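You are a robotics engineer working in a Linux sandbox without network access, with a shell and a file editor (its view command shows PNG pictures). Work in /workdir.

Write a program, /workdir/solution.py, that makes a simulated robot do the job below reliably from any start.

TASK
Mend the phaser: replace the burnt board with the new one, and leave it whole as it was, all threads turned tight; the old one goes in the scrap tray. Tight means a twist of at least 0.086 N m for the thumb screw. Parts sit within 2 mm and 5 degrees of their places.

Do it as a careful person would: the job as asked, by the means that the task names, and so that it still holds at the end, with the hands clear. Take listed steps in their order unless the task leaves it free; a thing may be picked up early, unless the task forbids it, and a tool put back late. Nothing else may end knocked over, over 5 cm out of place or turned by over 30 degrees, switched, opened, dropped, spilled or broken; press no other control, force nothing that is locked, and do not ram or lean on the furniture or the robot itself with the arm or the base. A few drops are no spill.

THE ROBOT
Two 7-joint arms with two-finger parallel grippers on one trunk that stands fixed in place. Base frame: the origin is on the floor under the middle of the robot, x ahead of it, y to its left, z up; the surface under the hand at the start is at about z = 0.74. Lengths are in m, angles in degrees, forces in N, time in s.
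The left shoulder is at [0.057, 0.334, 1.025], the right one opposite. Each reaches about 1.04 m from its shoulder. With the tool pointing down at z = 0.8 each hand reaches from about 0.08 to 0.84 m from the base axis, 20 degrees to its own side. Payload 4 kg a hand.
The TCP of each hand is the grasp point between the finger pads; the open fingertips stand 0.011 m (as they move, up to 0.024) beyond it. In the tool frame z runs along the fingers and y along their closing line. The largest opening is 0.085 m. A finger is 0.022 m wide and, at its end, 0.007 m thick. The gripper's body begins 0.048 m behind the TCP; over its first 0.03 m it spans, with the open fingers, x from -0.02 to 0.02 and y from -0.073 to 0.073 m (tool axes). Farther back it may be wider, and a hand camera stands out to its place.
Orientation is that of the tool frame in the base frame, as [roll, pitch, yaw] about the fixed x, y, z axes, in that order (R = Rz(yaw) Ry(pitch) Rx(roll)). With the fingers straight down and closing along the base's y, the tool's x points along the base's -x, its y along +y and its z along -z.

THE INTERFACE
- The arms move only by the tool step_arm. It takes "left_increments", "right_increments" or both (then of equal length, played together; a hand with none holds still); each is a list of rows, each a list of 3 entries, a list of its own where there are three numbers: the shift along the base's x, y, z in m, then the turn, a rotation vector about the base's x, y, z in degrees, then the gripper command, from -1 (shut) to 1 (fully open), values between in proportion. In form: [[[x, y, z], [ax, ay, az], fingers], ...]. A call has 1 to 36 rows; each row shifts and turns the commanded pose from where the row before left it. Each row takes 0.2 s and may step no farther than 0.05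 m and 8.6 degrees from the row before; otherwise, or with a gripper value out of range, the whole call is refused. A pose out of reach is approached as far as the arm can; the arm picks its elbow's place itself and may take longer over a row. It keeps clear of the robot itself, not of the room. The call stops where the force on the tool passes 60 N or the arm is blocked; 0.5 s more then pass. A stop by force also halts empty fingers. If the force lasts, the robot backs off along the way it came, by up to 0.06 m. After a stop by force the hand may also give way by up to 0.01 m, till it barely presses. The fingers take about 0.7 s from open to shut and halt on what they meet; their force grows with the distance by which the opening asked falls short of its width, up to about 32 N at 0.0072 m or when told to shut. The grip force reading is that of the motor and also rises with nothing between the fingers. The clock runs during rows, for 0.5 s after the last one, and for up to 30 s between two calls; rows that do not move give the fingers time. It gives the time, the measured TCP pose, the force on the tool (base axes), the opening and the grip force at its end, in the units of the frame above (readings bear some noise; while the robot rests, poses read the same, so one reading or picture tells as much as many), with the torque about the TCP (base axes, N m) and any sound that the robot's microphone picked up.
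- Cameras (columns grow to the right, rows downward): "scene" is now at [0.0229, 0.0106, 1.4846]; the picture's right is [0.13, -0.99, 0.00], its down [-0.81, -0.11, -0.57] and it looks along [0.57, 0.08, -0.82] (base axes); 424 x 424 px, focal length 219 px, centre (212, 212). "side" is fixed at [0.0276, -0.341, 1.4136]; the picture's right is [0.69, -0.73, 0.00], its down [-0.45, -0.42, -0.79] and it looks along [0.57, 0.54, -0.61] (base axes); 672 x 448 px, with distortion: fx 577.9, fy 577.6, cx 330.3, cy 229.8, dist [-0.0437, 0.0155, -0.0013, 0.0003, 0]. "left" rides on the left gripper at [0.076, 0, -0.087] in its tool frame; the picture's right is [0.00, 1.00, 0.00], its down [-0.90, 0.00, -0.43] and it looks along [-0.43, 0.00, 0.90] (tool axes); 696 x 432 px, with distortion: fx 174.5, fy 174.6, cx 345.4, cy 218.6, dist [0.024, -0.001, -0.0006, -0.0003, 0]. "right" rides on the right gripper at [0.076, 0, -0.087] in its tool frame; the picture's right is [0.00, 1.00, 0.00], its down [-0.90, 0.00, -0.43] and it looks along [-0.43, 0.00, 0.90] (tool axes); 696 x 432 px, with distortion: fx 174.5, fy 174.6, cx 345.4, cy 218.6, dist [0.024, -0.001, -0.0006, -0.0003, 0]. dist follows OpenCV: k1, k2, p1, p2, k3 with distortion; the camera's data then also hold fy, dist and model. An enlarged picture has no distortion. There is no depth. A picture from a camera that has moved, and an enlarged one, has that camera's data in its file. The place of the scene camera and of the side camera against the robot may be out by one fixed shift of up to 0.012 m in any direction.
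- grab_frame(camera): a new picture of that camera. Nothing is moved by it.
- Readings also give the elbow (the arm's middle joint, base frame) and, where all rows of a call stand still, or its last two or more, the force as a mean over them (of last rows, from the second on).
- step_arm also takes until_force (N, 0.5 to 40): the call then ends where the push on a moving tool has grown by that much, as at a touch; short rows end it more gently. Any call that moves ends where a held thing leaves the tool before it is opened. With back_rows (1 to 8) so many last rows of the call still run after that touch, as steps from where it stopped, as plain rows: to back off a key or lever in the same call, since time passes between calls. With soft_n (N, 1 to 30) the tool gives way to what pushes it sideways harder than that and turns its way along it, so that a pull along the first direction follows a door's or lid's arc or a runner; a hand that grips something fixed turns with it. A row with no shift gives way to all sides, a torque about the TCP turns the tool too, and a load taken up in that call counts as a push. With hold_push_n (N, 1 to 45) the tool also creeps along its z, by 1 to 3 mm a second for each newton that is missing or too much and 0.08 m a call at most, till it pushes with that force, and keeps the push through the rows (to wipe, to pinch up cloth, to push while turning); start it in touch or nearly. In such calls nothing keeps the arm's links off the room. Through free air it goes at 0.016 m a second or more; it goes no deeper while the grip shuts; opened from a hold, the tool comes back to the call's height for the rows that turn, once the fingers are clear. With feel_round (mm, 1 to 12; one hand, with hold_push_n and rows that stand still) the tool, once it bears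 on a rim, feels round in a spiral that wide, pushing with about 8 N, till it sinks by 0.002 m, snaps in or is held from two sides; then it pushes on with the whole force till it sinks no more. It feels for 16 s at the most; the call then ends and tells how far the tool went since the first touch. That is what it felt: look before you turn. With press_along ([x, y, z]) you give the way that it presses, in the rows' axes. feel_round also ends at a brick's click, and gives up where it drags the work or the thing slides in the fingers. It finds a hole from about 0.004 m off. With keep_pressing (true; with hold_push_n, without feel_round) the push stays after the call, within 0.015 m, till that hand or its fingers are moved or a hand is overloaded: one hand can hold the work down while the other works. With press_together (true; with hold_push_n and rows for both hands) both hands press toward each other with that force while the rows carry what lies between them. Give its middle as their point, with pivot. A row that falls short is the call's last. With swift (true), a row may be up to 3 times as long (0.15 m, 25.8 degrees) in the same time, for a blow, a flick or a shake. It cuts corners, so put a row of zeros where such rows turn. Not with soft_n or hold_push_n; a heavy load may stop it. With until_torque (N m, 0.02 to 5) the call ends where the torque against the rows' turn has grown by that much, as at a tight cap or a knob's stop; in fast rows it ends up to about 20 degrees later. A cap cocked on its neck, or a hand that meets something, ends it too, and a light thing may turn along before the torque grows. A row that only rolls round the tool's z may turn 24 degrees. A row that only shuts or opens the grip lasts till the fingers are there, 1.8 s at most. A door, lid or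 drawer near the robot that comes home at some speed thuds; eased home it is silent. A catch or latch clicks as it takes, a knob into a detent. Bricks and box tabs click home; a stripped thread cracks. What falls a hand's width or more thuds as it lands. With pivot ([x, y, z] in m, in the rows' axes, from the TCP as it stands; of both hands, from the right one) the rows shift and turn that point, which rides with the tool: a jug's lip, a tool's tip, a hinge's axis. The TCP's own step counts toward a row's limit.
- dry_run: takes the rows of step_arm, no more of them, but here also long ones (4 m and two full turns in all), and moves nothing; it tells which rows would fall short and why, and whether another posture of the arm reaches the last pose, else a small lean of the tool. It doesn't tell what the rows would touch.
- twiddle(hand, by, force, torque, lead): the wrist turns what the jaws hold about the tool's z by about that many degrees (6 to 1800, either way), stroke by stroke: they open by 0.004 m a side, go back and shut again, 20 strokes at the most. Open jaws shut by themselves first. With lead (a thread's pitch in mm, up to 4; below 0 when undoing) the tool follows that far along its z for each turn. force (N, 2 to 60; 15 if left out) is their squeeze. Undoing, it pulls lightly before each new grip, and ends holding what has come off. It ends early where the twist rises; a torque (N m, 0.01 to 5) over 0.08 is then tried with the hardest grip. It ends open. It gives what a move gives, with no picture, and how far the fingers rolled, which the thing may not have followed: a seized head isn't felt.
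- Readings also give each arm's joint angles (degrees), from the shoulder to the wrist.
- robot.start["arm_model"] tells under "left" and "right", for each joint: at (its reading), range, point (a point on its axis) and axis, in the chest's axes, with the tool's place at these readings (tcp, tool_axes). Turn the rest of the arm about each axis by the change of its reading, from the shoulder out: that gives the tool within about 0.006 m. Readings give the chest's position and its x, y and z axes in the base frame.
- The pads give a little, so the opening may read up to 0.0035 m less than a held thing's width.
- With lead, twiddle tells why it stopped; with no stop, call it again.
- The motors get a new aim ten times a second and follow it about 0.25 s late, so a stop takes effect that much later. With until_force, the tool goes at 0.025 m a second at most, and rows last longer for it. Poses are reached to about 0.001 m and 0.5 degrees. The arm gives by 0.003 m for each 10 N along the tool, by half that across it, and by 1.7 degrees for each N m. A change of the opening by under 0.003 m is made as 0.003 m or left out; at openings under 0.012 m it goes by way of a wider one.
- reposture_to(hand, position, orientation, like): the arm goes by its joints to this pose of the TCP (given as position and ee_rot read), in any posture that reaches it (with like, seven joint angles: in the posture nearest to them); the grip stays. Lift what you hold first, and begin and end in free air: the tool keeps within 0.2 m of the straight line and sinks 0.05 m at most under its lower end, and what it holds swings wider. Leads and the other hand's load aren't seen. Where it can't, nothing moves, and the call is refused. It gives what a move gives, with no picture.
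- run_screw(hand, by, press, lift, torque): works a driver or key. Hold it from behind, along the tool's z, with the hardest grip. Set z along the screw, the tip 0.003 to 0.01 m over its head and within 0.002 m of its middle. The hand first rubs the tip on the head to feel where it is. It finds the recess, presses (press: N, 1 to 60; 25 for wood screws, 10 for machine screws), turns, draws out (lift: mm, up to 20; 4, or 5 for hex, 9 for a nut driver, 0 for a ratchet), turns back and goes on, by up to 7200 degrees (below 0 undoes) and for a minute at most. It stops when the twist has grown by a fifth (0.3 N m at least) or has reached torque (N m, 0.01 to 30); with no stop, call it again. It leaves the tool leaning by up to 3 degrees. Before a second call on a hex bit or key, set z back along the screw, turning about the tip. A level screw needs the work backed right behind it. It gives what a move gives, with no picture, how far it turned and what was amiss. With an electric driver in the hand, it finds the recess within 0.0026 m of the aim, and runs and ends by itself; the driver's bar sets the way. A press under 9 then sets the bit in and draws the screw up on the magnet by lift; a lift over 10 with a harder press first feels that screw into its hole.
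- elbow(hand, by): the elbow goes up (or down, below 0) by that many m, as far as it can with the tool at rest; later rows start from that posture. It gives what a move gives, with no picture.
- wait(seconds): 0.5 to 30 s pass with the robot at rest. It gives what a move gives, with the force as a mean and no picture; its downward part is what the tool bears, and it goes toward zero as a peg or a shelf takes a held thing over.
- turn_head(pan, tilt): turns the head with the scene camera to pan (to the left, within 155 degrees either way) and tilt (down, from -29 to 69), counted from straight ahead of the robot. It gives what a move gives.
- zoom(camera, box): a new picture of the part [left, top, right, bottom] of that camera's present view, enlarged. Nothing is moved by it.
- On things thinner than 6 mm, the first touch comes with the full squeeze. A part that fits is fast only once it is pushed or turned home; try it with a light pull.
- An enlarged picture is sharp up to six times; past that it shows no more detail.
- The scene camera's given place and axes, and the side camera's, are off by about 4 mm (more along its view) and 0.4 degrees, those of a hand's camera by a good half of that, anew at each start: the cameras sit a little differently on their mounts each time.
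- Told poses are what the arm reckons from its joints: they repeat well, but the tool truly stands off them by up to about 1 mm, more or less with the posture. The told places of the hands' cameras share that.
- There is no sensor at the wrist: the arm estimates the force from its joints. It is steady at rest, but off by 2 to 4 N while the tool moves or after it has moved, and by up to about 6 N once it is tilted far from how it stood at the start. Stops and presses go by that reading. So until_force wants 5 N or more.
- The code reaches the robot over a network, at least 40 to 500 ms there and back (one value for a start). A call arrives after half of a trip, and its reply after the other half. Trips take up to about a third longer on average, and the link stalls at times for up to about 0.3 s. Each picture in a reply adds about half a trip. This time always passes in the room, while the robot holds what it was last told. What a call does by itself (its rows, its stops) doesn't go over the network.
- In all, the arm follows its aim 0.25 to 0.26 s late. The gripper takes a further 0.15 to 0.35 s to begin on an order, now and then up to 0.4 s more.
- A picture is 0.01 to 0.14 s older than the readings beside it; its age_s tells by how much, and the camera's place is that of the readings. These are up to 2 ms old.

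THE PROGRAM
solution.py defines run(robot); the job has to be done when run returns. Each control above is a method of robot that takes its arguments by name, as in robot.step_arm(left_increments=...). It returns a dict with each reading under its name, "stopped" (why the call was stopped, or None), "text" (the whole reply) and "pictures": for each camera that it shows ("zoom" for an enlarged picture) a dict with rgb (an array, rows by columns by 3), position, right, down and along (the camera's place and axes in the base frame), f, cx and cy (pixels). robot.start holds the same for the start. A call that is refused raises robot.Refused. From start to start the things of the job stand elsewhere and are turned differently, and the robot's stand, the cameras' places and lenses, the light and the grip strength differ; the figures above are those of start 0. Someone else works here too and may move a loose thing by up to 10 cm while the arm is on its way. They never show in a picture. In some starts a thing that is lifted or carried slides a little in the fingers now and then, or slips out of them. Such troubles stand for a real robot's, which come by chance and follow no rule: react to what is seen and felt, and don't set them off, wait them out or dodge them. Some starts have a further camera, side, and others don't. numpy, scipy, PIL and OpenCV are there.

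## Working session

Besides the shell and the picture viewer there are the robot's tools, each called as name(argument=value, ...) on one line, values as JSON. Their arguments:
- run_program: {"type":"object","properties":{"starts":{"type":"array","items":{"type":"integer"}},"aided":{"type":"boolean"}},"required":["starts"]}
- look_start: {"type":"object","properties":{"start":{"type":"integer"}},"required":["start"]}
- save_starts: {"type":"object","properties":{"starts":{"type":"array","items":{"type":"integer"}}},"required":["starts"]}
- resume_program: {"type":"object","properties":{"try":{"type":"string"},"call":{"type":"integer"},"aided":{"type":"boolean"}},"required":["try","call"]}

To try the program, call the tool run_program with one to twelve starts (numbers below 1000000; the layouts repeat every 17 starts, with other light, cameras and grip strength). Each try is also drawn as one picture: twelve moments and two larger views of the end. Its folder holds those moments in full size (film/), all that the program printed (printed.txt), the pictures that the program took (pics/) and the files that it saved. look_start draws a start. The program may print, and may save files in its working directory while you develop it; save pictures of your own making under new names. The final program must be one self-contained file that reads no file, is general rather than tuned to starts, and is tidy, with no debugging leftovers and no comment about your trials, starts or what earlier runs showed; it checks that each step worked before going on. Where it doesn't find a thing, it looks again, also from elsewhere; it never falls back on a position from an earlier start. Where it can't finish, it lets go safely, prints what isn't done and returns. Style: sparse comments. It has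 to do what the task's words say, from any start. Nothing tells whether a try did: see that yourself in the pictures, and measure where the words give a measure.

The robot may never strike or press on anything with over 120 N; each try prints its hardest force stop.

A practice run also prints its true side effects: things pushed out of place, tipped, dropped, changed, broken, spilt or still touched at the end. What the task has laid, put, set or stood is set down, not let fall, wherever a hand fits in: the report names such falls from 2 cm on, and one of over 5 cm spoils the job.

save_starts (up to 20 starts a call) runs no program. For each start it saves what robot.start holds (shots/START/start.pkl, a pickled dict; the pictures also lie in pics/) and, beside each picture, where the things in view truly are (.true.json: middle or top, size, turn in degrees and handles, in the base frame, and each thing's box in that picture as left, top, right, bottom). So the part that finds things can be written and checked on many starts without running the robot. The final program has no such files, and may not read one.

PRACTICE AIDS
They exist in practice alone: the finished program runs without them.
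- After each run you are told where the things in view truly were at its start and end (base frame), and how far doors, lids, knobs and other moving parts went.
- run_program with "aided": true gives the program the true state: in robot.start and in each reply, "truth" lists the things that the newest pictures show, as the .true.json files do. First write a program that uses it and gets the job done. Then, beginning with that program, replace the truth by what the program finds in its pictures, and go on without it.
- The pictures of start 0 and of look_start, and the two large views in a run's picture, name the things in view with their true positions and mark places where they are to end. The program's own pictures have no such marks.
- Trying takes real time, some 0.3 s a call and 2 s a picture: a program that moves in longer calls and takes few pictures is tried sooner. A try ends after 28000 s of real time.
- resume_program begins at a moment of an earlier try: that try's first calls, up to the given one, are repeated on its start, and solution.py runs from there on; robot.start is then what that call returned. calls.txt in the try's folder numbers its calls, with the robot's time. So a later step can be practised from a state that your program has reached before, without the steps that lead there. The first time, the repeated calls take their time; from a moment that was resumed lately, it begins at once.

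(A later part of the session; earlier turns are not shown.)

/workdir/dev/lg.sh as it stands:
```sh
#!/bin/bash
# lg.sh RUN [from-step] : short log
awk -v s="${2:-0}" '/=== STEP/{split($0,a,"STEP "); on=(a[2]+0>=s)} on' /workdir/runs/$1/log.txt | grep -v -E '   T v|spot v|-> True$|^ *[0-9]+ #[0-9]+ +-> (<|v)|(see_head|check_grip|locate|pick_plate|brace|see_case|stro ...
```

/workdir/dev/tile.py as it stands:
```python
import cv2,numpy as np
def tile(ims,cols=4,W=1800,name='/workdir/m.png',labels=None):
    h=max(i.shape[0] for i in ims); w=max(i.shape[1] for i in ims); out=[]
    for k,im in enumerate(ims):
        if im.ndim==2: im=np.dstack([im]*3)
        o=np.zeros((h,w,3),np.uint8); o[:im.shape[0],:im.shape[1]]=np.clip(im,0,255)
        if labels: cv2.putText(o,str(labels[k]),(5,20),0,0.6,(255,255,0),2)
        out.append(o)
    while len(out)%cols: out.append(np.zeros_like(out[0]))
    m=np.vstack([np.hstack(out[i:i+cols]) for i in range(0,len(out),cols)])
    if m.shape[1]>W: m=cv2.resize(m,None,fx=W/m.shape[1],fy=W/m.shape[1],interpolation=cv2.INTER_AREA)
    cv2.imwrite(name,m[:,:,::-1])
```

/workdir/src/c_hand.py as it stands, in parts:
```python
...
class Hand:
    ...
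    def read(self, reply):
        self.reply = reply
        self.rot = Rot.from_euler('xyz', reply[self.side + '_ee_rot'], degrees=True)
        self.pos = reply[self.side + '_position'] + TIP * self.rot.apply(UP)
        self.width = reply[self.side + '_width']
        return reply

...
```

run_program(starts=[17,18,19,20,21,23,26,27,28,29,30,33], aided=true)

```text
start 17: the program ran to its end; ended at 902 s after 346 calls; force stops 0; side effects: none; picture: runs/024_start17/film.png
truly, at the start (base frame, m): back plate middle [0.55, 0.04, 0.813], turned -90.0 degrees; new board middle [0.582, 0.253, 0.752], turned 123.0 degrees; thumb screw middle [0.55, 0.093, 0.813], turned -90.0 degrees; thumb screw middle [0.55, -0.012, 0.813], turned -90.0 degrees; scrap top [0.612, -0.143, 0.744], turned -90.0 degrees; screw block middle [0.505, -0.13, 0.749], turned -90.0 degrees; phaser pedal middle [0.55, 0.04, 0.783], turned -90.0 degrees; pole piece middle [0.532, -0.246, 0.759], turned -90.0 degrees; pole piece middle [0.532, -0.278, 0.759], turned -90.0 degrees; pole piece middle [0.568, -0.246, 0.759], turned -90.0 degrees; pole piece middle [0.568, -0.278, 0.759], turned -90.0 degrees; pole piece middle [0.532, -0.31, 0.759], turned -90.0 degrees; scrap tray middle [0.612, -0.143, 0.751], turned -90.0 degrees; pole block middle [0.55, -0.294, 0.748], turned -90.0 degrees; pole piece middle [0.568, -0.31, 0.759], turned -90.0 degrees; pole piece middle [0.532, -0.342, 0.759], turned -90.0 degrees
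truly, at the end (base frame, m): back plate middle [0.549, 0.04, 0.813], turned -90.0 degrees; new board middle [0.55, 0.055, 0.792], turned -90.0 degrees; thumb screw middle [0.549, 0.093, 0.813], turned 65.0 degrees; thumb screw middle [0.549, -0.012, 0.813], turned 56.0 degrees; burnt board middle [0.598, -0.143, 0.756], turned -90.0 degrees; scrap top [0.612, -0.143, 0.744], turned -90.0 degrees; pole piece middle [0.532, -0.342, 0.759], turned -90.0 degrees; pole piece middle [0.532, -0.31, 0.759], turned -90.0 degrees; bone top nut middle [0.515, 0.451, 0.753], turned 0.0 degrees; pole piece middle [0.532, -0.278, 0.759], turned -90.0 degrees; bush nut middle [0.495, 0.499, 0.752], turned -39.0 degrees; pole piece middle [0.532, -0.246, 0.759], turned -90.0 degrees; pole piece middle [0.568, -0.342, 0.759], turned -90.0 degrees; pole piece middle [0.568, -0.31, 0.759], turned -90.0 degrees; pole block middle [0.55, -0.294, 0.748], turned -90.0 degrees; pole piece middle [0.568, -0.278, 0.759], turned -90.0 degrees
ran through at 902 s

start 18: the program ran to its end; ended at 57 s after 39 calls; force stops 0; side effects: none; picture: runs/024_start18/film.png
truly, at the start (base frame, m): back plate middle [0.65, -0.06, 0.813], turned -90.0 degrees; new board middle [0.7, 0.105, 0.752], turned -19.0 degrees; thumb screw middle [0.65, -0.007, 0.813], turned -90.0 degrees; thumb screw middle [0.65, -0.112, 0.813], turned -90.0 degrees; scrap top [0.712, -0.243, 0.744], turned -90.0 degrees; screw block middle [0.605, -0.23, 0.749], turned -90.0 degrees; pole piece middle [0.632, -0.346, 0.759], turned -90.0 degrees; pole piece middle [0.632, -0.378, 0.759], turned -90.0 degrees; pole piece middle [0.668, -0.346, 0.759], turned -90.0 degrees; pole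 piece middle [0.632, -0.41, 0.759], turned -90.0 degrees; pole piece middle [0.668, -0.378, 0.759], turned -90.0 degrees; pole block middle [0.65, -0.394, 0.748], turned -90.0 degrees; pole piece middle [0.632, -0.442, 0.759], turned -90.0 degrees; phaser pedal middle [0.65, -0.06, 0.783], turned -90.0 degrees; pole piece middle [0.668, -0.41, 0.759], turned -90.0 degrees; scrap tray middle [0.712, -0.243, 0.751], turned -90.0 degrees
truly, at the end (base frame, m): back plate middle [0.65, -0.06, 0.813], turned -90.0 degrees; new board middle [0.7, 0.105, 0.752], turned -19.0 degrees; thumb screw middle [0.65, -0.007, 0.813], turned -90.0 degrees; thumb screw middle [0.65, -0.112, 0.813], turned -90.0 degrees; scrap top [0.712, -0.243, 0.744], turned -90.0 degrees; phaser pedal middle [0.65, -0.06, 0.783], turned -90.0 degrees; screw block middle [0.605, -0.23, 0.749], turned -90.0 degrees; scrap tray middle [0.712, -0.243, 0.751], turned -90.0 degrees; leaflet middle [0.941, -0.102, 0.873], turned -99.0 degrees; pole piece middle [0.632, -0.346, 0.759], turned -90.0 degrees; pole piece middle [0.668, -0.346, 0.759], turned -90.0 degrees; pole piece middle [0.632, -0.378, 0.759], turned -90.0 degrees; pole piece middle [0.668, -0.378, 0.759], turned -90.0 degrees; ukulele neck middle [0.51, 0.548, 0.767], turned -90.0 degrees; pole block middle [0.65, -0.394, 0.748], turned -90.0 degrees; neck stand middle [0.51, 0.532, 0.748], turned -90.0 degrees
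EXC Stuck("the pedal can't be made out")

start 19: the program ran to its end; ended at 777 s after 287 calls; force stops 0; side effects: none; picture: runs/024_start19/film.png
truly, at the start (base frame, m): back plate middle [0.55, -0.06, 0.813], turned -90.0 degrees; new board middle [0.309, 0.004, 0.752], turned -45.0 degrees; thumb screw middle [0.55, -0.007, 0.813], turned -90.0 degrees; thumb screw middle [0.55, -0.112, 0.813], turned -90.0 degrees; scrap top [0.612, -0.243, 0.744], turned -90.0 degrees; screw block middle [0.505, -0.23, 0.749], turned -90.0 degrees; pole piece middle [0.532, -0.346, 0.759], turned -90.0 degrees; pole piece middle [0.568, -0.346, 0.759], turned -90.0 degrees; pole piece middle [0.532, -0.378, 0.759], turned -90.0 degrees; pole piece middle [0.568, -0.378, 0.759], turned -90.0 degrees; scrap tray middle [0.612, -0.243, 0.751], turned -90.0 degrees; pole piece middle [0.532, -0.41, 0.759], turned -90.0 degrees; phaser pedal middle [0.55, -0.06, 0.783], turned -90.0 degrees; pole block middle [0.55, -0.394, 0.748], turned -90.0 degrees; pole piece middle [0.568, -0.41, 0.759], turned -90.0 degrees; pole piece middle [0.532, -0.442, 0.759], turned -90.0 degrees
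truly, at the end (base frame, m): back plate middle [0.55, -0.059, 0.813], turned -90.0 degrees; new board middle [0.55, -0.045, 0.792], turned -90.0 degrees; thumb screw middle [0.549, -0.007, 0.813], turned 60.0 degrees; thumb screw middle [0.55, -0.112, 0.813], turned 56.0 degrees; burnt board middle [0.6, -0.243, 0.756], turned -90.0 degrees; scrap top [0.612, -0.243, 0.744], turned -90.0 degrees; bush nut middle [0.495, 0.399, 0.752], turned -39.0 degrees; bone top nut middle [0.515, 0.351, 0.753], turned 0.0 degrees; bush nut middle [0.495, 0.441, 0.752], turned -56.0 degrees; pole piece middle [0.532, -0.346, 0.759], turned -90.0 degrees; ukulele neck middle [0.41, 0.548, 0.767], turned -90.0 degrees; pole piece middle [0.532, -0.378, 0.759], turned -90.0 degrees; pole piece middle [0.532, -0.41, 0.759], turned -90.0 degrees; bush washer middle [0.533, 0.399, 0.757], turned -90.0 degrees; pole piece middle [0.532, -0.442, 0.759], turned -90.0 degrees; bush nut middle [0.495, 0.483, 0.752], turned -73.0 degrees
ran through at 776 s

start 20: the program ran to its end; ended at 901 s after 355 calls; force stops 0; side effects: none; picture: runs/024_start20/film.png
truly, at the start (base frame, m): back plate middle [0.6, -0.01, 0.813], turned -90.0 degrees; new board middle [0.663, 0.225, 0.752], turned -143.0 degrees; thumb screw middle [0.6, 0.043, 0.813], turned -90.0 degrees; thumb screw middle [0.6, -0.062, 0.813], turned -90.0 degrees; scrap top [0.662, -0.193, 0.744], turned -90.0 degrees; screw block middle [0.555, -0.18, 0.749], turned -90.0 degrees; phaser pedal middle [0.6, -0.01, 0.783], turned -90.0 degrees; pole piece middle [0.582, -0.296, 0.759], turned -90.0 degrees; pole piece middle [0.582, -0.328, 0.759], turned -90.0 degrees; pole piece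 middle [0.618, -0.296, 0.759], turned -90.0 degrees; scrap tray middle [0.662, -0.193, 0.751], turned -90.0 degrees; pole piece middle [0.618, -0.328, 0.759], turned -90.0 degrees; pole piece middle [0.582, -0.36, 0.759], turned -90.0 degrees; pole block middle [0.6, -0.344, 0.748], turned -90.0 degrees; pole piece middle [0.618, -0.36, 0.759], turned -90.0 degrees; bone top nut middle [0.565, 0.401, 0.753], turned 0.0 degrees
truly, at the end (base frame, m): back plate middle [0.6, -0.01, 0.813], turned -90.0 degrees; new board middle [0.6, 0.005, 0.792], turned -90.0 degrees; thumb screw middle [0.599, 0.043, 0.813], turned 68.0 degrees; thumb screw middle [0.6, -0.062, 0.813], turned 53.0 degrees; burnt board middle [0.645, -0.192, 0.756], turned -90.0 degrees; scrap top [0.662, -0.193, 0.744], turned -90.0 degrees; bush nut middle [0.545, 0.449, 0.752], turned -39.0 degrees; bone top nut middle [0.565, 0.401, 0.753], turned 0.0 degrees; pole piece middle [0.582, -0.36, 0.759], turned -90.0 degrees; pole piece middle [0.582, -0.328, 0.759], turned -90.0 degrees; pole piece middle [0.582, -0.392, 0.759], turned -90.0 degrees; pole piece middle [0.582, -0.296, 0.759], turned -90.0 degrees; bush nut middle [0.545, 0.491, 0.752], turned -56.0 degrees; ukulele neck middle [0.46, 0.598, 0.767], turned -90.0 degrees; bush washer middle [0.583, 0.449, 0.757], turned -90.0 degrees; pole block middle [0.6, -0.344, 0.748], turned -90.0 degrees
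ran through at 901 s

start 21: the program ran to its end; ended at 1081 s after 429 calls; force stops 0; side effects: none; picture: runs/024_start21/film.png
truly, at the start (base frame, m): back plate middle [0.7, -0.06, 0.813], turned -90.0 degrees; new board middle [0.589, 0.098, 0.752], turned 140.0 degrees; thumb screw middle [0.7, -0.007, 0.813], turned -90.0 degrees; thumb screw middle [0.7, -0.112, 0.813], turned -90.0 degrees; scrap top [0.762, -0.243, 0.744], turned -90.0 degrees; screw block middle [0.655, -0.23, 0.749], turned -90.0 degrees; phaser pedal middle [0.7, -0.06, 0.783], turned -90.0 degrees; pole piece middle [0.682, -0.346, 0.759], turned -90.0 degrees; pole piece middle [0.682, -0.378, 0.759], turned -90.0 degrees; pole piece middle [0.718, -0.346, 0.759], turned -90.0 degrees; bone top nut middle [0.665, 0.351, 0.753], turned 0.0 degrees; pole piece middle [0.682, -0.41, 0.759], turned -90.0 degrees; pole piece middle [0.718, -0.378, 0.759], turned -90.0 degrees; pole block middle [0.7, -0.394, 0.748], turned -90.0 degrees; pole piece middle [0.682, -0.442, 0.759], turned -90.0 degrees; scrap tray middle [0.762, -0.243, 0.751], turned -90.0 degrees
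truly, at the end (base frame, m): back plate middle [0.7, -0.059, 0.813], turned -90.0 degrees; new board middle [0.7, -0.045, 0.792], turned -90.0 degrees; thumb screw middle [0.7, -0.007, 0.813], turned 72.0 degrees; thumb screw middle [0.7, -0.112, 0.813], turned 44.0 degrees; burnt board middle [0.742, -0.243, 0.756], turned -90.0 degrees; scrap top [0.762, -0.243, 0.744], turned -90.0 degrees; ukulele neck middle [0.56, 0.548, 0.767], turned -90.0 degrees; neck stand middle [0.56, 0.532, 0.748], turned -90.0 degrees; bush nut middle [0.645, 0.399, 0.752], turned -39.0 degrees; bush nut middle [0.645, 0.441, 0.752], turned -56.0 degrees; bone top nut middle [0.665, 0.351, 0.753], turned 0.0 degrees; bush nut middle [0.645, 0.483, 0.752], turned -73.0 degrees; pole piece middle [0.682, -0.346, 0.759], turned -90.0 degrees; pole piece middle [0.682, -0.378, 0.759], turned -90.0 degrees; pole piece middle [0.682, -0.41, 0.759], turned -90.0 degrees; bush washer middle [0.683, 0.399, 0.757], turned -90.0 degrees
ran through at 1081 s

start 23: the program ran to its end; ended at 1002 s after 368 calls; force stops 0; side effects: none; picture: runs/024_start23/film.png
truly, at the start (base frame, m): back plate middle [0.65, 0.04, 0.813], turned -90.0 degrees; new board middle [0.488, 0.09, 0.752], turned 104.0 degrees; thumb screw middle [0.65, 0.093, 0.813], turned -90.0 degrees; thumb screw middle [0.65, -0.013, 0.813], turned -90.0 degrees; scrap top [0.712, -0.143, 0.744], turned -90.0 degrees; bone top nut middle [0.615, 0.451, 0.753], turned 0.0 degrees; phaser pedal middle [0.65, 0.04, 0.783], turned -90.0 degrees; bush nut middle [0.595, 0.499, 0.752], turned -39.0 degrees; screw block middle [0.605, -0.13, 0.749], turned -90.0 degrees; bush washer middle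 [0.633, 0.499, 0.757], turned -90.0 degrees; pole piece middle [0.632, -0.246, 0.759], turned -90.0 degrees; pole piece middle [0.632, -0.278, 0.759], turned -90.0 degrees; bush nut middle [0.595, 0.541, 0.752], turned -56.0 degrees; fittings board middle [0.615, 0.535, 0.748], turned -90.0 degrees; pole piece middle [0.668, -0.246, 0.759], turned -90.0 degrees; bush washer middle [0.633, 0.541, 0.757], turned -90.0 degrees
truly, at the end (base frame, m): back plate middle [0.649, 0.04, 0.813], turned -90.0 degrees; new board middle [0.65, 0.054, 0.792], turned -90.0 degrees; thumb screw middle [0.649, 0.093, 0.813], turned 153.0 degrees; thumb screw middle [0.65, -0.012, 0.813], turned 49.0 degrees; burnt board middle [0.702, -0.143, 0.756], turned -90.0 degrees; scrap top [0.712, -0.143, 0.744], turned -90.0 degrees; pole piece middle [0.632, -0.342, 0.759], turned -90.0 degrees; bone top nut middle [0.615, 0.451, 0.753], turned 0.0 degrees; pole piece middle [0.632, -0.31, 0.759], turned -90.0 degrees; bush nut middle [0.595, 0.499, 0.752], turned -39.0 degrees; pole piece middle [0.632, -0.278, 0.759], turned -90.0 degrees; pole piece middle [0.632, -0.246, 0.759], turned -90.0 degrees; bush nut middle [0.595, 0.541, 0.752], turned -56.0 degrees; bush washer middle [0.633, 0.499, 0.757], turned -90.0 degrees; pole piece middle [0.668, -0.342, 0.759], turned -90.0 degrees; pole block middle [0.65, -0.294, 0.748], turned -90.0 degrees
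ran through at 1002 s

start 26: the program ran to its end; ended at 903 s after 301 calls; force stops 0; side effects: none; picture: runs/024_start26/film.png
truly, at the start (base frame, m): back plate middle [0.7, -0.11, 0.813], turned -90.0 degrees; new board middle [0.602, 0.044, 0.752], turned 147.0 degrees; thumb screw middle [0.7, -0.057, 0.813], turned -90.0 degrees; thumb screw middle [0.7, -0.162, 0.813], turned -90.0 degrees; scrap top [0.762, -0.293, 0.744], turned -90.0 degrees; screw block middle [0.655, -0.28, 0.749], turned -90.0 degrees; pole piece middle [0.682, -0.396, 0.759], turned -90.0 degrees; pole piece middle [0.682, -0.428, 0.759], turned -90.0 degrees; pole piece middle [0.682, -0.46, 0.759], turned -90.0 degrees; pole piece middle [0.718, -0.396, 0.759], turned -90.0 degrees; pole piece middle [0.682, -0.492, 0.759], turned -90.0 degrees; pole piece middle [0.718, -0.428, 0.759], turned -90.0 degrees; pole block middle [0.7, -0.444, 0.748], turned -90.0 degrees; pole piece middle [0.718, -0.46, 0.759], turned -90.0 degrees; phaser pedal middle [0.7, -0.11, 0.783], turned -90.0 degrees; pole piece middle [0.718, -0.492, 0.759], turned -90.0 degrees
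truly, at the end (base frame, m): back plate middle [0.7, -0.11, 0.813], turned -89.0 degrees; new board middle [0.7, -0.095, 0.792], turned -89.0 degrees; thumb screw middle [0.699, -0.057, 0.813], turned 58.0 degrees; thumb screw middle [0.701, -0.162, 0.813], turned 48.0 degrees; burnt board middle [0.746, -0.293, 0.756], turned -90.0 degrees; scrap top [0.762, -0.293, 0.744], turned -90.0 degrees; ukulele neck middle [0.56, 0.498, 0.767], turned -90.0 degrees; neck stand middle [0.56, 0.482, 0.748], turned -90.0 degrees; bush nut middle [0.645, 0.349, 0.752], turned -39.0 degrees; bush nut middle [0.645, 0.391, 0.752], turned -56.0 degrees; bush nut middle [0.645, 0.433, 0.752], turned -73.0 degrees; bush nut middle [0.645, 0.475, 0.752], turned -90.0 degrees; screw block middle [0.655, -0.279, 0.749], turned -90.0 degrees; bone top nut middle [0.665, 0.301, 0.753], turned 0.0 degrees; fittings board middle [0.665, 0.385, 0.748], turned -90.0 degrees; pole piece middle [0.682, -0.396, 0.759], turned -90.0 degrees
ran through at 902 s

start 27: the program ran to its end; ended at 867 s after 347 calls; force stops 0; side effects: none; picture: runs/024_start27/film.png
truly, at the start (base frame, m): back plate middle [0.7, -0.06, 0.813], turned -90.0 degrees; new board middle [0.716, 0.142, 0.752], turned -166.0 degrees; thumb screw middle [0.7, -0.007, 0.813], turned -90.0 degrees; thumb screw middle [0.7, -0.112, 0.813], turned -90.0 degrees; scrap top [0.762, -0.243, 0.744], turned -90.0 degrees; screw block middle [0.655, -0.23, 0.749], turned -90.0 degrees
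truly, at the end (base frame, m): back plate middle [0.7, -0.06, 0.813], turned -90.0 degrees; new board middle [0.699, -0.046, 0.792], turned -90.0 degrees; thumb screw middle [0.699, -0.007, 0.813], turned 68.0 degrees; thumb screw middle [0.7, -0.112, 0.813], turned 48.0 degrees; burnt board middle [0.751, -0.242, 0.756], turned -90.0 degrees; scrap top [0.762, -0.243, 0.744], turned -90.0 degrees; ukulele neck middle [0.56, 0.548, 0.767], turned -90.0 degrees; neck stand middle [0.56, 0.532, 0.748], turned -90.0 degrees; bush nut middle [0.645, 0.399, 0.752], turned -39.0 degrees; bush nut middle [0.645, 0.441, 0.752], turned -56.0 degrees; bone top nut middle [0.665, 0.351, 0.753], turned 0.0 degrees; bush nut middle [0.645, 0.483, 0.752], turned -73.0 degrees; pole piece middle [0.682, -0.346, 0.759], turned -90.0 degrees; pole piece middle [0.682, -0.378, 0.759], turned -90.0 degrees; pole piece middle [0.682, -0.41, 0.759], turned -90.0 degrees; bush washer middle [0.683, 0.399, 0.757], turned -90.0 degrees
ran through at 867 s

start 28: the program ran to its end; ended at 783 s after 302 calls; force stops 0; side effects: none; picture: runs/024_start28/film.png
truly, at the start (base frame, m): back plate middle [0.55, -0.06, 0.813], turned -90.0 degrees; new board middle [0.363, 0.048, 0.752], turned -108.0 degrees; thumb screw middle [0.55, -0.007, 0.813], turned -90.0 degrees; thumb screw middle [0.55, -0.112, 0.813], turned -90.0 degrees; scrap top [0.612, -0.243, 0.744], turned -90.0 degrees; screw block middle [0.505, -0.23, 0.749], turned -90.0 degrees; pole piece middle [0.532, -0.346, 0.759], turned -90.0 degrees; phaser pedal middle [0.55, -0.06, 0.783], turned -90.0 degrees; pole piece middle [0.568, -0.346, 0.759], turned -90.0 degrees; pole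 piece middle [0.532, -0.378, 0.759], turned -90.0 degrees; pole piece middle [0.568, -0.378, 0.759], turned -90.0 degrees; scrap tray middle [0.612, -0.243, 0.751], turned -90.0 degrees; pole piece middle [0.532, -0.41, 0.759], turned -90.0 degrees; pole block middle [0.55, -0.394, 0.748], turned -90.0 degrees; pole piece middle [0.568, -0.41, 0.759], turned -90.0 degrees; pole piece middle [0.532, -0.442, 0.759], turned -90.0 degrees
truly, at the end (base frame, m): back plate middle [0.55, -0.06, 0.813], turned -89.0 degrees; new board middle [0.55, -0.045, 0.792], turned -90.0 degrees; thumb screw middle [0.549, -0.007, 0.813], turned 68.0 degrees; thumb screw middle [0.55, -0.112, 0.813], turned 66.0 degrees; burnt board middle [0.602, -0.243, 0.756], turned -90.0 degrees; scrap top [0.612, -0.243, 0.744], turned -90.0 degrees; bush nut middle [0.495, 0.399, 0.752], turned -39.0 degrees; bone top nut middle [0.515, 0.351, 0.753], turned 0.0 degrees; bush nut middle [0.495, 0.441, 0.752], turned -56.0 degrees; pole piece middle [0.532, -0.346, 0.759], turned -90.0 degrees; pole piece middle [0.532, -0.378, 0.759], turned -90.0 degrees; ukulele neck middle [0.41, 0.548, 0.767], turned -90.0 degrees; pole piece middle [0.532, -0.41, 0.759], turned -90.0 degrees; bush washer middle [0.533, 0.399, 0.757], turned -90.0 degrees; pole piece middle [0.532, -0.442, 0.759], turned -90.0 degrees; bush nut middle [0.495, 0.483, 0.752], turned -73.0 degrees
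ran through at 783 s

start 29: the program ran to its end; ended at 802 s after 289 calls; force stops 0; side effects: none; picture: runs/024_start29/film.png
truly, at the start (base frame, m): back plate middle [0.6, -0.06, 0.813], turned -90.0 degrees; new board middle [0.681, 0.182, 0.752], turned 56.0 degrees; thumb screw middle [0.6, -0.007, 0.813], turned -90.0 degrees; thumb screw middle [0.6, -0.112, 0.813], turned -90.0 degrees; scrap top [0.662, -0.243, 0.744], turned -90.0 degrees; screw block middle [0.555, -0.23, 0.749], turned -90.0 degrees; pole piece middle [0.582, -0.346, 0.759], turned -90.0 degrees; pole piece middle [0.582, -0.378, 0.759], turned -90.0 degrees; pole piece middle [0.618, -0.346, 0.759], turned -90.0 degrees; pole piece middle [0.582, -0.41, 0.759], turned -90.0 degrees; pole piece middle [0.618, -0.378, 0.759], turned -90.0 degrees; pole block middle [0.6, -0.394, 0.748], turned -90.0 degrees; pole piece middle [0.618, -0.41, 0.759], turned -90.0 degrees; phaser pedal middle [0.6, -0.06, 0.783], turned -90.0 degrees; pole piece middle [0.582, -0.442, 0.759], turned -90.0 degrees; scrap tray middle [0.662, -0.243, 0.751], turned -90.0 degrees
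truly, at the end (base frame, m): back plate middle [0.6, -0.06, 0.813], turned -90.0 degrees; new board middle [0.6, -0.046, 0.792], turned -89.0 degrees; thumb screw middle [0.599, -0.008, 0.813], turned 34.0 degrees; thumb screw middle [0.6, -0.113, 0.813], turned 70.0 degrees; burnt board middle [0.646, -0.243, 0.756], turned -98.0 degrees; scrap top [0.662, -0.243, 0.744], turned -90.0 degrees; ukulele neck middle [0.46, 0.548, 0.767], turned -90.0 degrees; bush nut middle [0.545, 0.399, 0.752], turned -39.0 degrees; bush nut middle [0.545, 0.441, 0.752], turned -56.0 degrees; bone top nut middle [0.565, 0.351, 0.753], turned 0.0 degrees; neck stand middle [0.46, 0.532, 0.748], turned -90.0 degrees; pole piece middle [0.582, -0.346, 0.759], turned -90.0 degrees; pole piece middle [0.582, -0.378, 0.759], turned -90.0 degrees; pole piece middle [0.582, -0.41, 0.759], turned -90.0 degrees; bush washer middle [0.583, 0.399, 0.757], turned -90.0 degrees; bush nut middle [0.545, 0.483, 0.752], turned -73.0 degrees
ran through at 802 s

start 30: the program ran to its end; ended at 826 s after 310 calls; force stops 0; side effects: none; picture: runs/024_start30/film.png
truly, at the start (base frame, m): back plate middle [0.65, 0.09, 0.813], turned -90.0 degrees; new board middle [0.506, 0.11, 0.752], turned -31.0 degrees; thumb screw middle [0.65, 0.143, 0.813], turned -90.0 degrees; thumb screw middle [0.65, 0.037, 0.813], turned -90.0 degrees; scrap top [0.712, -0.093, 0.744], turned -90.0 degrees; screw block middle [0.605, -0.08, 0.749], turned -90.0 degrees; pole piece middle [0.632, -0.196, 0.759], turned -90.0 degrees; pole piece middle [0.632, -0.228, 0.759], turned -90.0 degrees; pole piece middle [0.668, -0.196, 0.759], turned -90.0 degrees; pole piece middle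 [0.632, -0.26, 0.759], turned -90.0 degrees; pole piece middle [0.668, -0.228, 0.759], turned -90.0 degrees; pole block middle [0.65, -0.244, 0.748], turned -90.0 degrees; pole piece middle [0.668, -0.26, 0.759], turned -90.0 degrees; pole piece middle [0.632, -0.292, 0.759], turned -90.0 degrees; scrap tray middle [0.712, -0.093, 0.751], turned -90.0 degrees; pole piece middle [0.668, -0.292, 0.759], turned -90.0 degrees
truly, at the end (base frame, m): back plate middle [0.65, 0.09, 0.813], turned -90.0 degrees; new board middle [0.649, 0.103, 0.792], turned -89.0 degrees; thumb screw middle [0.649, 0.142, 0.813], turned 148.0 degrees; thumb screw middle [0.649, 0.037, 0.813], turned 60.0 degrees; burnt board middle [0.709, -0.094, 0.756], turned -90.0 degrees; scrap top [0.712, -0.093, 0.744], turned -90.0 degrees; pole piece middle [0.632, -0.292, 0.759], turned -90.0 degrees; pole piece middle [0.632, -0.26, 0.759], turned -90.0 degrees; bone top nut middle [0.615, 0.501, 0.753], turned 0.0 degrees; pole piece middle [0.632, -0.228, 0.759], turned -90.0 degrees; bush nut middle [0.595, 0.549, 0.752], turned -39.0 degrees; pole piece middle [0.668, -0.292, 0.759], turned -90.0 degrees; pole piece middle [0.632, -0.196, 0.759], turned -90.0 degrees; pole block middle [0.65, -0.244, 0.748], turned -90.0 degrees; pole piece middle [0.668, -0.26, 0.759], turned -90.0 degrees; bush washer middle [0.633, 0.549, 0.757], turned -90.0 degrees
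ran through at 826 s

start 33: the program ran to its end; ended at 790 s after 296 calls; force stops 0; side effects: none; picture: runs/024_start33/film.png
truly, at the start (base frame, m): back plate middle [0.55, -0.01, 0.813], turned -90.0 degrees; new board middle [0.43, 0.026, 0.752], turned 76.0 degrees; thumb screw middle [0.55, 0.043, 0.813], turned -90.0 degrees; thumb screw middle [0.55, -0.063, 0.813], turned -90.0 degrees; scrap top [0.612, -0.193, 0.744], turned -90.0 degrees; phaser pedal middle [0.55, -0.01, 0.783], turned -90.0 degrees; screw block middle [0.505, -0.18, 0.749], turned -90.0 degrees; bone top nut middle [0.515, 0.401, 0.753], turned 0.0 degrees; pole piece middle [0.532, -0.296, 0.759], turned -90.0 degrees; pole piece middle [0.532, -0.328, 0.759], turned -90.0 degrees; pole piece middle [0.568, -0.296, 0.759], turned -90.0 degrees; leaflet middle [0.84, 0.003, 0.873], turned -85.0 degrees; pole piece middle [0.568, -0.328, 0.759], turned -90.0 degrees; pole piece middle [0.532, -0.36, 0.759], turned -90.0 degrees; bush washer middle [0.533, 0.449, 0.757], turned -90.0 degrees; scrap tray middle [0.612, -0.193, 0.751], turned -90.0 degrees
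truly, at the end (base frame, m): back plate middle [0.55, -0.01, 0.813], turned -90.0 degrees; new board middle [0.55, 0.004, 0.792], turned -89.0 degrees; thumb screw middle [0.549, 0.043, 0.813], turned 51.0 degrees; thumb screw middle [0.55, -0.062, 0.813], turned 45.0 degrees; burnt board middle [0.6, -0.193, 0.756], turned -100.0 degrees; scrap top [0.612, -0.193, 0.744], turned -90.0 degrees; bone top nut middle [0.515, 0.401, 0.753], turned 0.0 degrees; pole piece middle [0.532, -0.36, 0.759], turned -90.0 degrees; bush nut middle [0.495, 0.449, 0.752], turned -39.0 degrees; pole piece middle [0.532, -0.392, 0.759], turned -90.0 degrees; pole piece middle [0.532, -0.328, 0.759], turned -90.0 degrees; pole piece middle [0.532, -0.296, 0.759], turned -90.0 degrees; bush washer middle [0.533, 0.449, 0.757], turned -90.0 degrees; bush nut middle [0.495, 0.491, 0.752], turned -56.0 degrees; pole piece middle [0.568, -0.36, 0.759], turned -90.0 degrees; pole block middle [0.55, -0.344, 0.748], turned -90.0 degrees
ran through at 790 s
```

```bash
cd /workdir && cat > dev/dg.py <<'E'
# dg.py RUNPREFIX : digest of a batch
import sys,glob,re
STEPS='look_round|undo_screw|park_screw|take_plate_off|scrap_burnt_board|fit_new_board|put_plate_on|start_screw|tighten_screw|remove_screw|fit_screw|check_work'
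for d in sorted(glob.glob('/workdir/runs/%s*'%sys.argv[1]),key=lambda s:(s.split('start')[0],int(s.split('start')[-1]))):
    L=open(d+'/log.txt').read().split('\n'); out=[]; step=-1; n=0; probes=[]; stack=None; tries=0
    for i,l in enumerate(L):
        m=re.search(r'=== STEP (\d+)',l)
        if m: step=int(m.group(1)); n=0
        b=re.sub(r'^ *\d+ #\d+ +','',l)
        if re.match('(%s)\\b'%STEPS,b):
            n+=1
            if n>1: out.append('s%d again'%step)
        if b.startswith('LOST') and not L[i-1].count('LOST'): out.append('s%d %s'%(step,b))
        if re.match('put_back|retrieve|rescue|relay|find (?!pedal)',b): out.append('s%d %s'%(step,b.split()[0]))
        if re.match('probe|insert|plug_in|pick |check_grip',b): stack=b.split()[0]; tries=0; ind=len(l)-len(b)-l.index('#')-len(l[l.index('#'):].split()[0])
        if b.startswith('settled'): tries+=1
        if stack=='check_grip' and re.match('fit|head',b):
            P=[list(map(float,p.replace('y','').split())) for p in re.findall(r'<([^>]*)>',b)]
            if len(P)==2 and (max(abs(P[0][0]-P[1][0]),abs(P[0][1]-P[1][1]))>1.3 or abs(P[0][3]-P[1][3])>1.5): out.append('s%d slid %s'%(step,[round(a-c,1) for a,c in zip(*P)]))
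        if stack and b.startswith('->') and len(l)-len(b)-l.index('#')-len(l[l.index('#'):].split()[0])==ind:
            if stack=='probe': probes.append('%.1f'%(1000*float(b[3:])))
            elif tries>1 or 'False' in b: out.append('s%d %s x%d %s'%(step,stack,tries,b[3:]))
            stack=None
        if re.match(r'(<run_path>\.)?(Stuck|\w+Error|.*Refused)',l): out.append('s%d %s'%(step,l[-70:]))
        if 'crack' in l or 'thud' in l: out.append('s%d %s'%(step,'crack' if 'crack' in l else 'thud'))
    print(d.split('/')[-1],'probes',*probes,'|','; '.join(out))
E
python dev/dg.py 024; dev/lg.sh 024_start18 0 | cut -c1-150 | head -40
```

```text
024_start17 probes -0.3 0.4 -0.1 -0.4 | s0 find; s4 slid [-1.4, 0.2, 0.0, 0.0]; s7 plug_in x5 False; s7 put_back; s7 again; s8 slid [-1.7, 0.8, 0.0, 0.2]
024_start18 probes | s0 find; s0 <run_path>.Stuck: the pedal can't be made out
024_start19 probes -0.6 0.1 -0.2 -0.2 | s0 find; s2 slid [-1.8, 0.5, 0.0, 0.0]; s4 slid [-1.6, 0.4, 0.0, 0.0]
024_start20 probes -0.5 0.5 -0.3 -0.1 | s0 find; s2 insert x9 False; s5 LOST in set_down (R back plate <442.6 -14.0 802.9 y0.1>); s5 retrieve; s5 again; s7 plug_in x3 True
024_start21 probes -0.9 -0.2 -0.7 -0.7 | s0 find; s2 insert x9 False; s4 slid [-1.4, 0.1, 0.0, 0.0]; s7 plug_in x5 False; s7 put_back; s7 again; s7 plug_in x4 True
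024_start23 probes -0.6 0.4 -0.3 -0.2 | s0 find; s4 slid [-2.7, -0.3, 0.0, 0.0]; s7 plug_in x5 False; s7 put_back; s7 again; s7 plug_in x3 True
024_start26 probes -0.3 0.5 0.1 0.1 | s0 find; s8 insert x3 True
024_start27 probes 1.6 0.3 -0.3 -0.2 | s0 find; s4 slid [-2.0, 0.1, 0.0, 0.0]; s7 slid [1.6, -0.3, 0.0, -0.7]; s8 slid [-1.8, 1.3, 0.0, -0.2]; s8 check_grip x0 False; s8 put_back; s8 again; s8 pick x0 False; s8 again; s8 slid [-1.6, 0.1, 0.0, -0.3]; s8 insert x3 True
024_start28 probes -0.6 0.4 -0.4 -0.3 | s0 find; s4 slid [-1.5, -0.1, 0.0, 0.0]; s7 plug_in x3 True
024_start29 probes 0.2 0.2 -0.2 -0.3 | s0 find
024_start30 probes -0.7 0.3 -0.1 0.8 | s0 find; s2 slid [-2.2, 0.5, 0.0, 0.0]; s7 plug_in x3 True
024_start33 probes -0.5 0.5 -0.1 -0.1 | s0 find; s7 slid [-1.5, 0.3, 0.0, -1.3]; s7 plug_in x3 True; s8 slid [-1.4, 0.3, 0.0, -0.2]
 2 #4 === STEP 0 find the parts
 2 #4 look_round 
 2 #4 find pedal <400.0 0.0 811.5 y0.0>
 10 #9 zoom keys ['stopped', 'text', '2.21 times; it has an f, cx and cy of its own', 'truth', 'pictures']
 11 #12 calibrate L
 20 #16 fit v2 118 <651.9 -58.7 814.1 y-0.0> q0.82 from <651.2 -58.9 811.5 y0.0>
 25 #18 fit v3 118 <648.2 -60.8 814.0 y0.0> q0.76 from <648.5 -61.0 811.5 y0.0>
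 25 #18 camera_error (v2 v3) (<651.9 -58.7 814.1 y-0.0> <648.2 -60.8 814.0 y0.0>) 0.8115 -> [-0.0018 0.0011 0.0026]
 26 #20 fit v4 118 <649.9 -60.1 811.5 y0.0> q0.75 from <649.1 -60.1 811.5 y0.0>
 26 #20 calibrate R
 38 #25 fit v5 118 <652.0 -59.9 813.9 y-0.2> q0.65 from <651.7 -60.1 811.5 y-0.0>
 41 #27 fit v6 118 <648.8 -61.4 813.4 y-0.2> q0.41 from <648.7 -61.3 811.5 y-0.0>
 46 #31 fit v7 118 <651.2 -58.8 813.9 y-0.2> q0.64 from <650.8 -59.5 811.5 y-0.0>
 49 #33 fit v8 118 <648.8 -61.6 813.6 y-0.2> q0.53 from <649.0 -61.3 811.5 y-0.0>
 54 #37 fit v9 118 <651.9 -56.9 817.7 y-0.2> q0.73 from <650.5 -59.5 811.5 y-0.0>
 56 #39 fit v10 118 <648.7 -61.4 813.5 y-0.2> q0.53 from <648.7 -61.3 811.5 y-0.0>
 56 #39 Traceback (most recent call last):
 File "solution.py", line 1157, in run
 try: _run(Spy(robot)); print('ran through at %.0f s' % STATE['clock'])
 ~~~~^^^^^^^^^^^^
 File "solution.py", line 1042, in run
 job.patiently(step, *arguments)
 ~~~~~~~~~~~~~^^^^^^^^^^^^^^^^^^
 File "solution.py", line 795, in patiently
 if step(*arguments):
 ~~~~^^^^^^^^^^^^
 File "solution.py", line 1088, in g
 try: r = f(*a, **k)
 ~^^^^^^^^^
 File "solution.py", line 1021, in look_round
 self.pedal = self.calibrate(hand)
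 ~~~~~~~~~~~~~~^^^^^^
 File "solution.py", line 1088, in g
 try: r = f(*a, **k)
 ~^^^^^^^^^
 File "solution.py", line 661, in calibrate
 raise Stuck("the pedal can't be made out")
<run_path>.Stuck: the pedal can't be made out
```

```bash
cd /workdir && python dev/show.py c2 024_start18 5 6 9 10; dev/lg.sh 024_start17 7 | cut -c1-150 | head -62
```

```text
 377 #135 === STEP 7 fit the new board
 377 #135 fit_new_board 
 378 #136 see_sockets L
 386 #140 fit v19 244 <550.5 39.7 807.5 y0.1> q0.91 from <550.7 40.0 807.5 y0.2>
 386 #140 fit v19 74 <550.4 39.6 807.5 y0.1> q0.80 from <550.5 39.7 807.5 y0.1>
 388 #142 fit v20 130 <581.4 252.9 748.5 y33.0> q0.69 from <581.2 252.8 748.5 y32.8>
 388 #142 pick L new board <581.4 252.9 748.5 y-147.0> 213 [0.0000 -0.0000]
 396 #146 * l uf8 [582.2 252.9 752.5] [179.9, 0.0, 33.1] F [-2.1, 0.4, 0.0] w 0.0283 
 396 #147 fit v21 130 <581.9 253.1 748.5 y-146.2> q0.59 from <581.4 252.9 748.5 y-147.0>
 399 #149 settled [ 0.3 -0.1 0.3] lean [ 0. -0.] yaw 213.0 J [40, 60, 60, 90, -57, 64, 1]
 408 #153 fit v22 130 <549.6 54.7 823.0 y-359.7> q0.83 from <550.1 54.0 823.0 y-359.9>
 408 #153 plug_in L <550.5 53.7 788.5 y0.1>
 414 #158 settled [-0.2 -0.6 0.5] lean [0. 0.] yaw -0.2 J [38, 47, 15, 78, -12, 56, 160]
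 416 #159 pressed [551.4 53.6 798.3] aim [550.9 53.2 795.8] F [-3.2, 0.8, 4.6]
 424 #161 pressed [551.5 53.5 797.4] aim [550.9 53.2 789.3] F [-5.9, 3.9, 14.0]
 428 #164 settled [ 0.3 0. -0.2] lean [0. 0.] yaw -0.2 J [37, 47, 15, 78, -13, 56, 160]
 430 #165 pressed [552. 53.7 798.3] aim [551.8 53.2 795.8] F [-4.4, 3.4, 6.1]
 438 #167 pressed [551.7 53.8 797.8] aim [551.8 53.2 789.3] F [-7.2, 4.5, 14.6]
 442 #171 settled [ 0.2 -0.2 0.2] lean [0. 0.] yaw -0.2 J [38, 47, 15, 79, -13, 56, 160]
 445 #172 pressed [550.8 53.6 798.2] aim [549.8 53.2 795.8] F [-3.6, 2.7, 5.4]
 452 #174 pressed [551.5 53.7 797.5] aim [549.8 53.2 789.3] F [-5.4, 4.1, 15.0]
 458 #179 settled [-0.9 0.2 -0.3] lean [0. 0.] yaw -0.2 J [38, 47, 15, 79, -13, 56, 160]
 460 #180 pressed [550.9 54.2 798.1] aim [550.8 54.2 795.8] F [-3.7, 0.2, 5.6]
 468 #182 pressed [551.1 54. 797.6] aim [550.8 54.2 789.3] F [-5.4, 1.6, 14.4]
 474 #187 settled [-0.2 0.3 0.4] lean [0. 0.] yaw -0.2 J [37, 47, 14, 78, -12, 56, 160]
 476 #188 pressed [551.7 53.5 798.3] aim [550.8 52.2 795.8] F [-0.3, 2.6, 4.4]
 484 #190 pressed [551.7 53.4 797.6] aim [550.8 52.2 789.3] F [-4.5, 4.9, 15.0]
 486 #191 -> False
 486 #191 put_back L <581.4 252.9 748.5 y-147.0>
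 486 #191 set_down L <581.4 252.9 748.5 y-147.0>
 496 #194 * l uf6 [580.9 253.1 752.1] [179.8, 0.0, 32.8] F [-2.4, -0.4, 0.6] w 0.0181 STOP
 499 #196 -> False
 499 #196 -> False
 499 #196 fit_new_board 
 500 #197 see_sockets L
 507 #201 fit v23 244 <550.3 39.8 807.5 y0.0> q0.73 from <550.5 39.7 807.5 y0.1>
 507 #201 fit v23 74 <550.2 39.7 807.5 y0.0> q0.74 from <550.3 39.8 807.5 y0.0>
 510 #203 fit v24 130 <580.8 253.1 748.5 y32.6> q0.77 from <581.0 253.1 748.5 y32.8>
 510 #203 pick L new board <580.8 253.1 748.5 y-147.4> 212.6 [0.0000 -0.0000]
 518 #207 * l uf8 [581.1 253. 751.5] [-179.8, -0.3, 32.8] F [-3.3, 0.5, 1.4] w 0.0276 
 518 #208 fit v25 130 <580.9 253.1 748.5 y-147.2> q0.70 from <580.8 253.1 748.5 y-147.4>
 520 #210 settled [ 0.3 -0. -0.3] lean [ 0. -0.] yaw 212.6 J [39, 58, 56, 90, -53, 61, -1]
 530 #214 fit v26 130 <549.7 53.5 823.2 y-359.9> q0.85 from <549.9 53.5 823.2 y-360.0>
 530 #214 plug_in L <550.3 53.8 788.5 y0.0>
 532 #216 settled [-0.2 -0. 0.1] lean [0. 0.] yaw -0.1 J [34, 46, 9, 79, -8, 55, 157]
 534 #217 pressed [551.6 53.8 797.4] aim [551. 53.4 795.4] F [-2.8, 1.2, 3.9]
 542 #219 pressed [551.8 53.7 796.4] aim [551. 53.4 788.9] F [-5.6, 2.8, 12.0]
 544 #220 * l {} [551.7 53.8 791.6] [-179.8, 0.2, -179.8] F [-5.3, 3.4, 10.2] w 0.0181 heard: snap
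 544 #220 pressed [551.8 53.7 791.6] aim [551. 53.4 784.9] F [-5.3, 3.4, 10.2]
 547 #223 probe L [0.5503 0.0538 0.8040] 24
 554 #226 * l uf24 [550.6 54. 803.6] [-179.8, 0.1, 179.8] F [-7.2, 4.0, 16.6] w 0.0 
 556 #228 -> -0.0003
 558 #229 === STEP 8 put the plate on
 558 #229 put_plate_on 
 567 #233 fit v27 244 <549.9 39.2 807.5 y0.0> q0.73 from <550.3 39.8 807.5 y0.0>
 570 #236 fit v28 168 <400.1 38.1 746.2 y0.2> q0.84 from <399.1 38.1 746.2 y0.0>
 570 #236 pick R back plate <400.1 38.1 746.2 y0.2> 0.2317 [0.0000 0.0000]
 574 #239 * r uf8 [400. 38.2 747.5] [180.0, -0.2, -179.9] F [-1.0, -1.1, 0.9] w 0.0604 
 574 #240 fit v29 168 <399.9 38.6 746.2 y0.2> q0.53 from <400.1 38.1 746.2 y0.2>
 576 #241 settled [-0. 0.2 -0.2] lean [0. 0.] yaw 0.2 J [22, 54, -43, 94, 45, 51, 97]
 582 #245 fit v30 168 <548.3 40.3 823.5 y0.2> q0.42 from <550.0 39.5 823.5 y0.0>
 582 #245 insert R <549.9 39.2 811.5 y0.0> 0.0025 0.001
```

View /workdir/m.png

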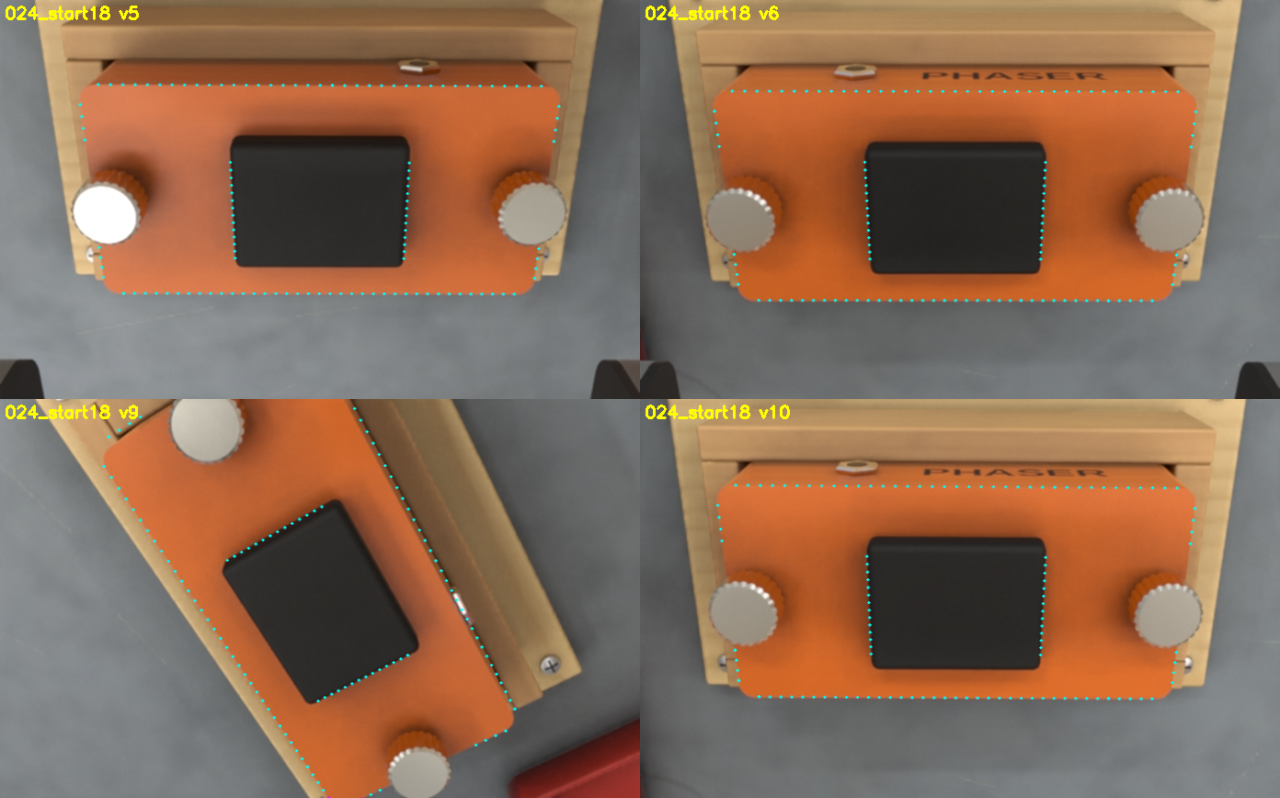

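```bash
cd /workdir && dev/lg.sh 024_start20 1 | cut -c1-170 | sed -n '1,42p' | grep -v settled; for s in 17 27 33 26; do grep -A2 "check_grip" runs/024_start$s/log.txt | grep "fit v.* 168" | cut -c1-140; done
```

```text
 43 #29 === STEP 1 undo a screw
 43 #29 undo_screw -1
 46 #32 head v8 <600.8 -63.5 811.5 y0.0> from <600.9 -63.6 811.5 y0.0>
 46 #32 pick R thumb screw <600.8 -63.5 811.5 y0.0> 0 [0.0000 -0.0000]
 51 #35 * r uf8 [600.6 -63.4 812.9] [180.0, -0.2, -179.9] F [-0.3, -0.8, 1.7] w 0.0272 
 157 #46 * r {'hand': 'right', 'by': -720, 'lead': -0.7} [600.6 -63.7 822.5] [180.0, 0.3, -140.0] F [0.2, -2.7, -3.0] w 0.0167 fingers rolled: -220.0 | strokes: 2 | stopp
 157 #46 === STEP 2 park a screw
 157 #46 park_screw -1
 163 #50 fit v9 124 <548.5 -181.2 758.0 y-0.0> q0.66 from <551.2 -180.8 758.0 y0.0>
 163 #51 head v10 <541.0 -196.7 803.6 y0.0> from <541.0 -196.2 803.6 y0.0>
 163 #51 insert R <548.5 -203.2 758.0 y0.0> 0.009 0.003
 171 #57 * r uf6 [ 547.7 -202.8 769.4] [179.7, 0.2, -179.8] F [-0.1, -1.5, 2.8] w 0.0167 STOP
 175 #60 * r uf6 [ 549.5 -202.6 769.4] [179.7, 0.2, -179.8] F [-1.0, -2.1, 2.3] w 0.0167 STOP
 182 #66 * r uf6 [ 547.6 -202.8 769.2] [179.7, 0.2, -179.8] F [-0.7, -1.6, 1.1] w 0.0167 STOP
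 186 #69 * r uf6 [ 548.7 -201.9 769.3] [179.7, 0.2, -179.8] F [-0.7, -0.6, 0.2] w 0.0167 STOP
 192 #75 * r uf6 [ 548.9 -204.3 769.3] [179.7, 0.2, -179.8] F [-0.2, -2.6, 0.5] w 0.0167 STOP
 200 #81 * r uf6 [ 550.2 -202.5 769.3] [179.7, 0.2, -179.8] F [-0.1, -1.7, 0.7] w 0.0167 STOP
 203 #84 * r uf6 [ 546.6 -203.1 769.1] [179.7, 0.2, -179.8] F [-0.3, -3.0, 1.5] w 0.0167 STOP
 210 #90 * r uf6 [ 548.8 -200.8 769.1] [179.7, 0.2, -179.8] F [-0.1, -2.8, 1.8] w 0.0167 STOP
 217 #96 * r uf6 [ 547.9 -205. 769.1] [179.7, 0.2, -179.8] F [-2.1, -2.1, 1.8] w 0.0167 STOP
 218 #97 -> False
 220 #99 fit v11 124 <555.9 -181.0 758.0 y0.2> q0.84 from <554.8 -180.3 758.0 y-0.0>
 220 #100 head v12 <549.0 -202.6 802.7 y0.0> from <548.3 -202.9 802.7 y0.0>
 220 #100 insert R <556.0 -203.0 758.0 y0.0> 0.009 0.003
 229 #106 * r uf6 [ 555.3 -202. 759. ] [179.7, 0.2, -179.8] F [-2.0, -2.8, 2.0] w 0.0167 STOP
 231 #108 === STEP 3 undo a screw
 231 #108 undo_screw 1
 235 #111 head v13 <600.6 40.4 811.5 y0.0> from <600.9 41.4 811.5 y0.0>
 235 #111 pick R thumb screw <600.6 40.4 811.5 y0.0> 0 [0.0000 -0.0000]
 239 #114 * r uf8 [600.5 39.9 813.3] [180.0, -0.1, 179.8] F [-0.4, -1.7, 0.9] w 0.0272 
  582 #245    fit v30 168 <548.3 40.3 823.5 y0.2> q0.42 from <550.0 39.5 823.5 y0.0>
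  487 #204    fit v30 168 <697.8 -58.8 823.0 y-0.3> q0.35 from <699.6 -60.1 823.0 y-0.1>
  528 #236    fit v39 168 <697.0 -60.4 823.2 y-0.3> q0.41 from <698.6 -60.5 823.2 y-0.0>
  480 #201    fit v26 168 <547.5 -8.7 823.2 y-0.4> q0.39 from <548.9 -9.0 823.2 y-0.2>
  525 #188    fit v26 168 <698.6 -111.1 823.5 y0.2> q0.45 from <699.5 -110.7 823.5 y-0.1>
```

```bash
cd /workdir && python dev/show.py c2 024_start20 9 11 024_start17 29 30 024_start27 30 024_start33 26
```

```text
(no output)
```

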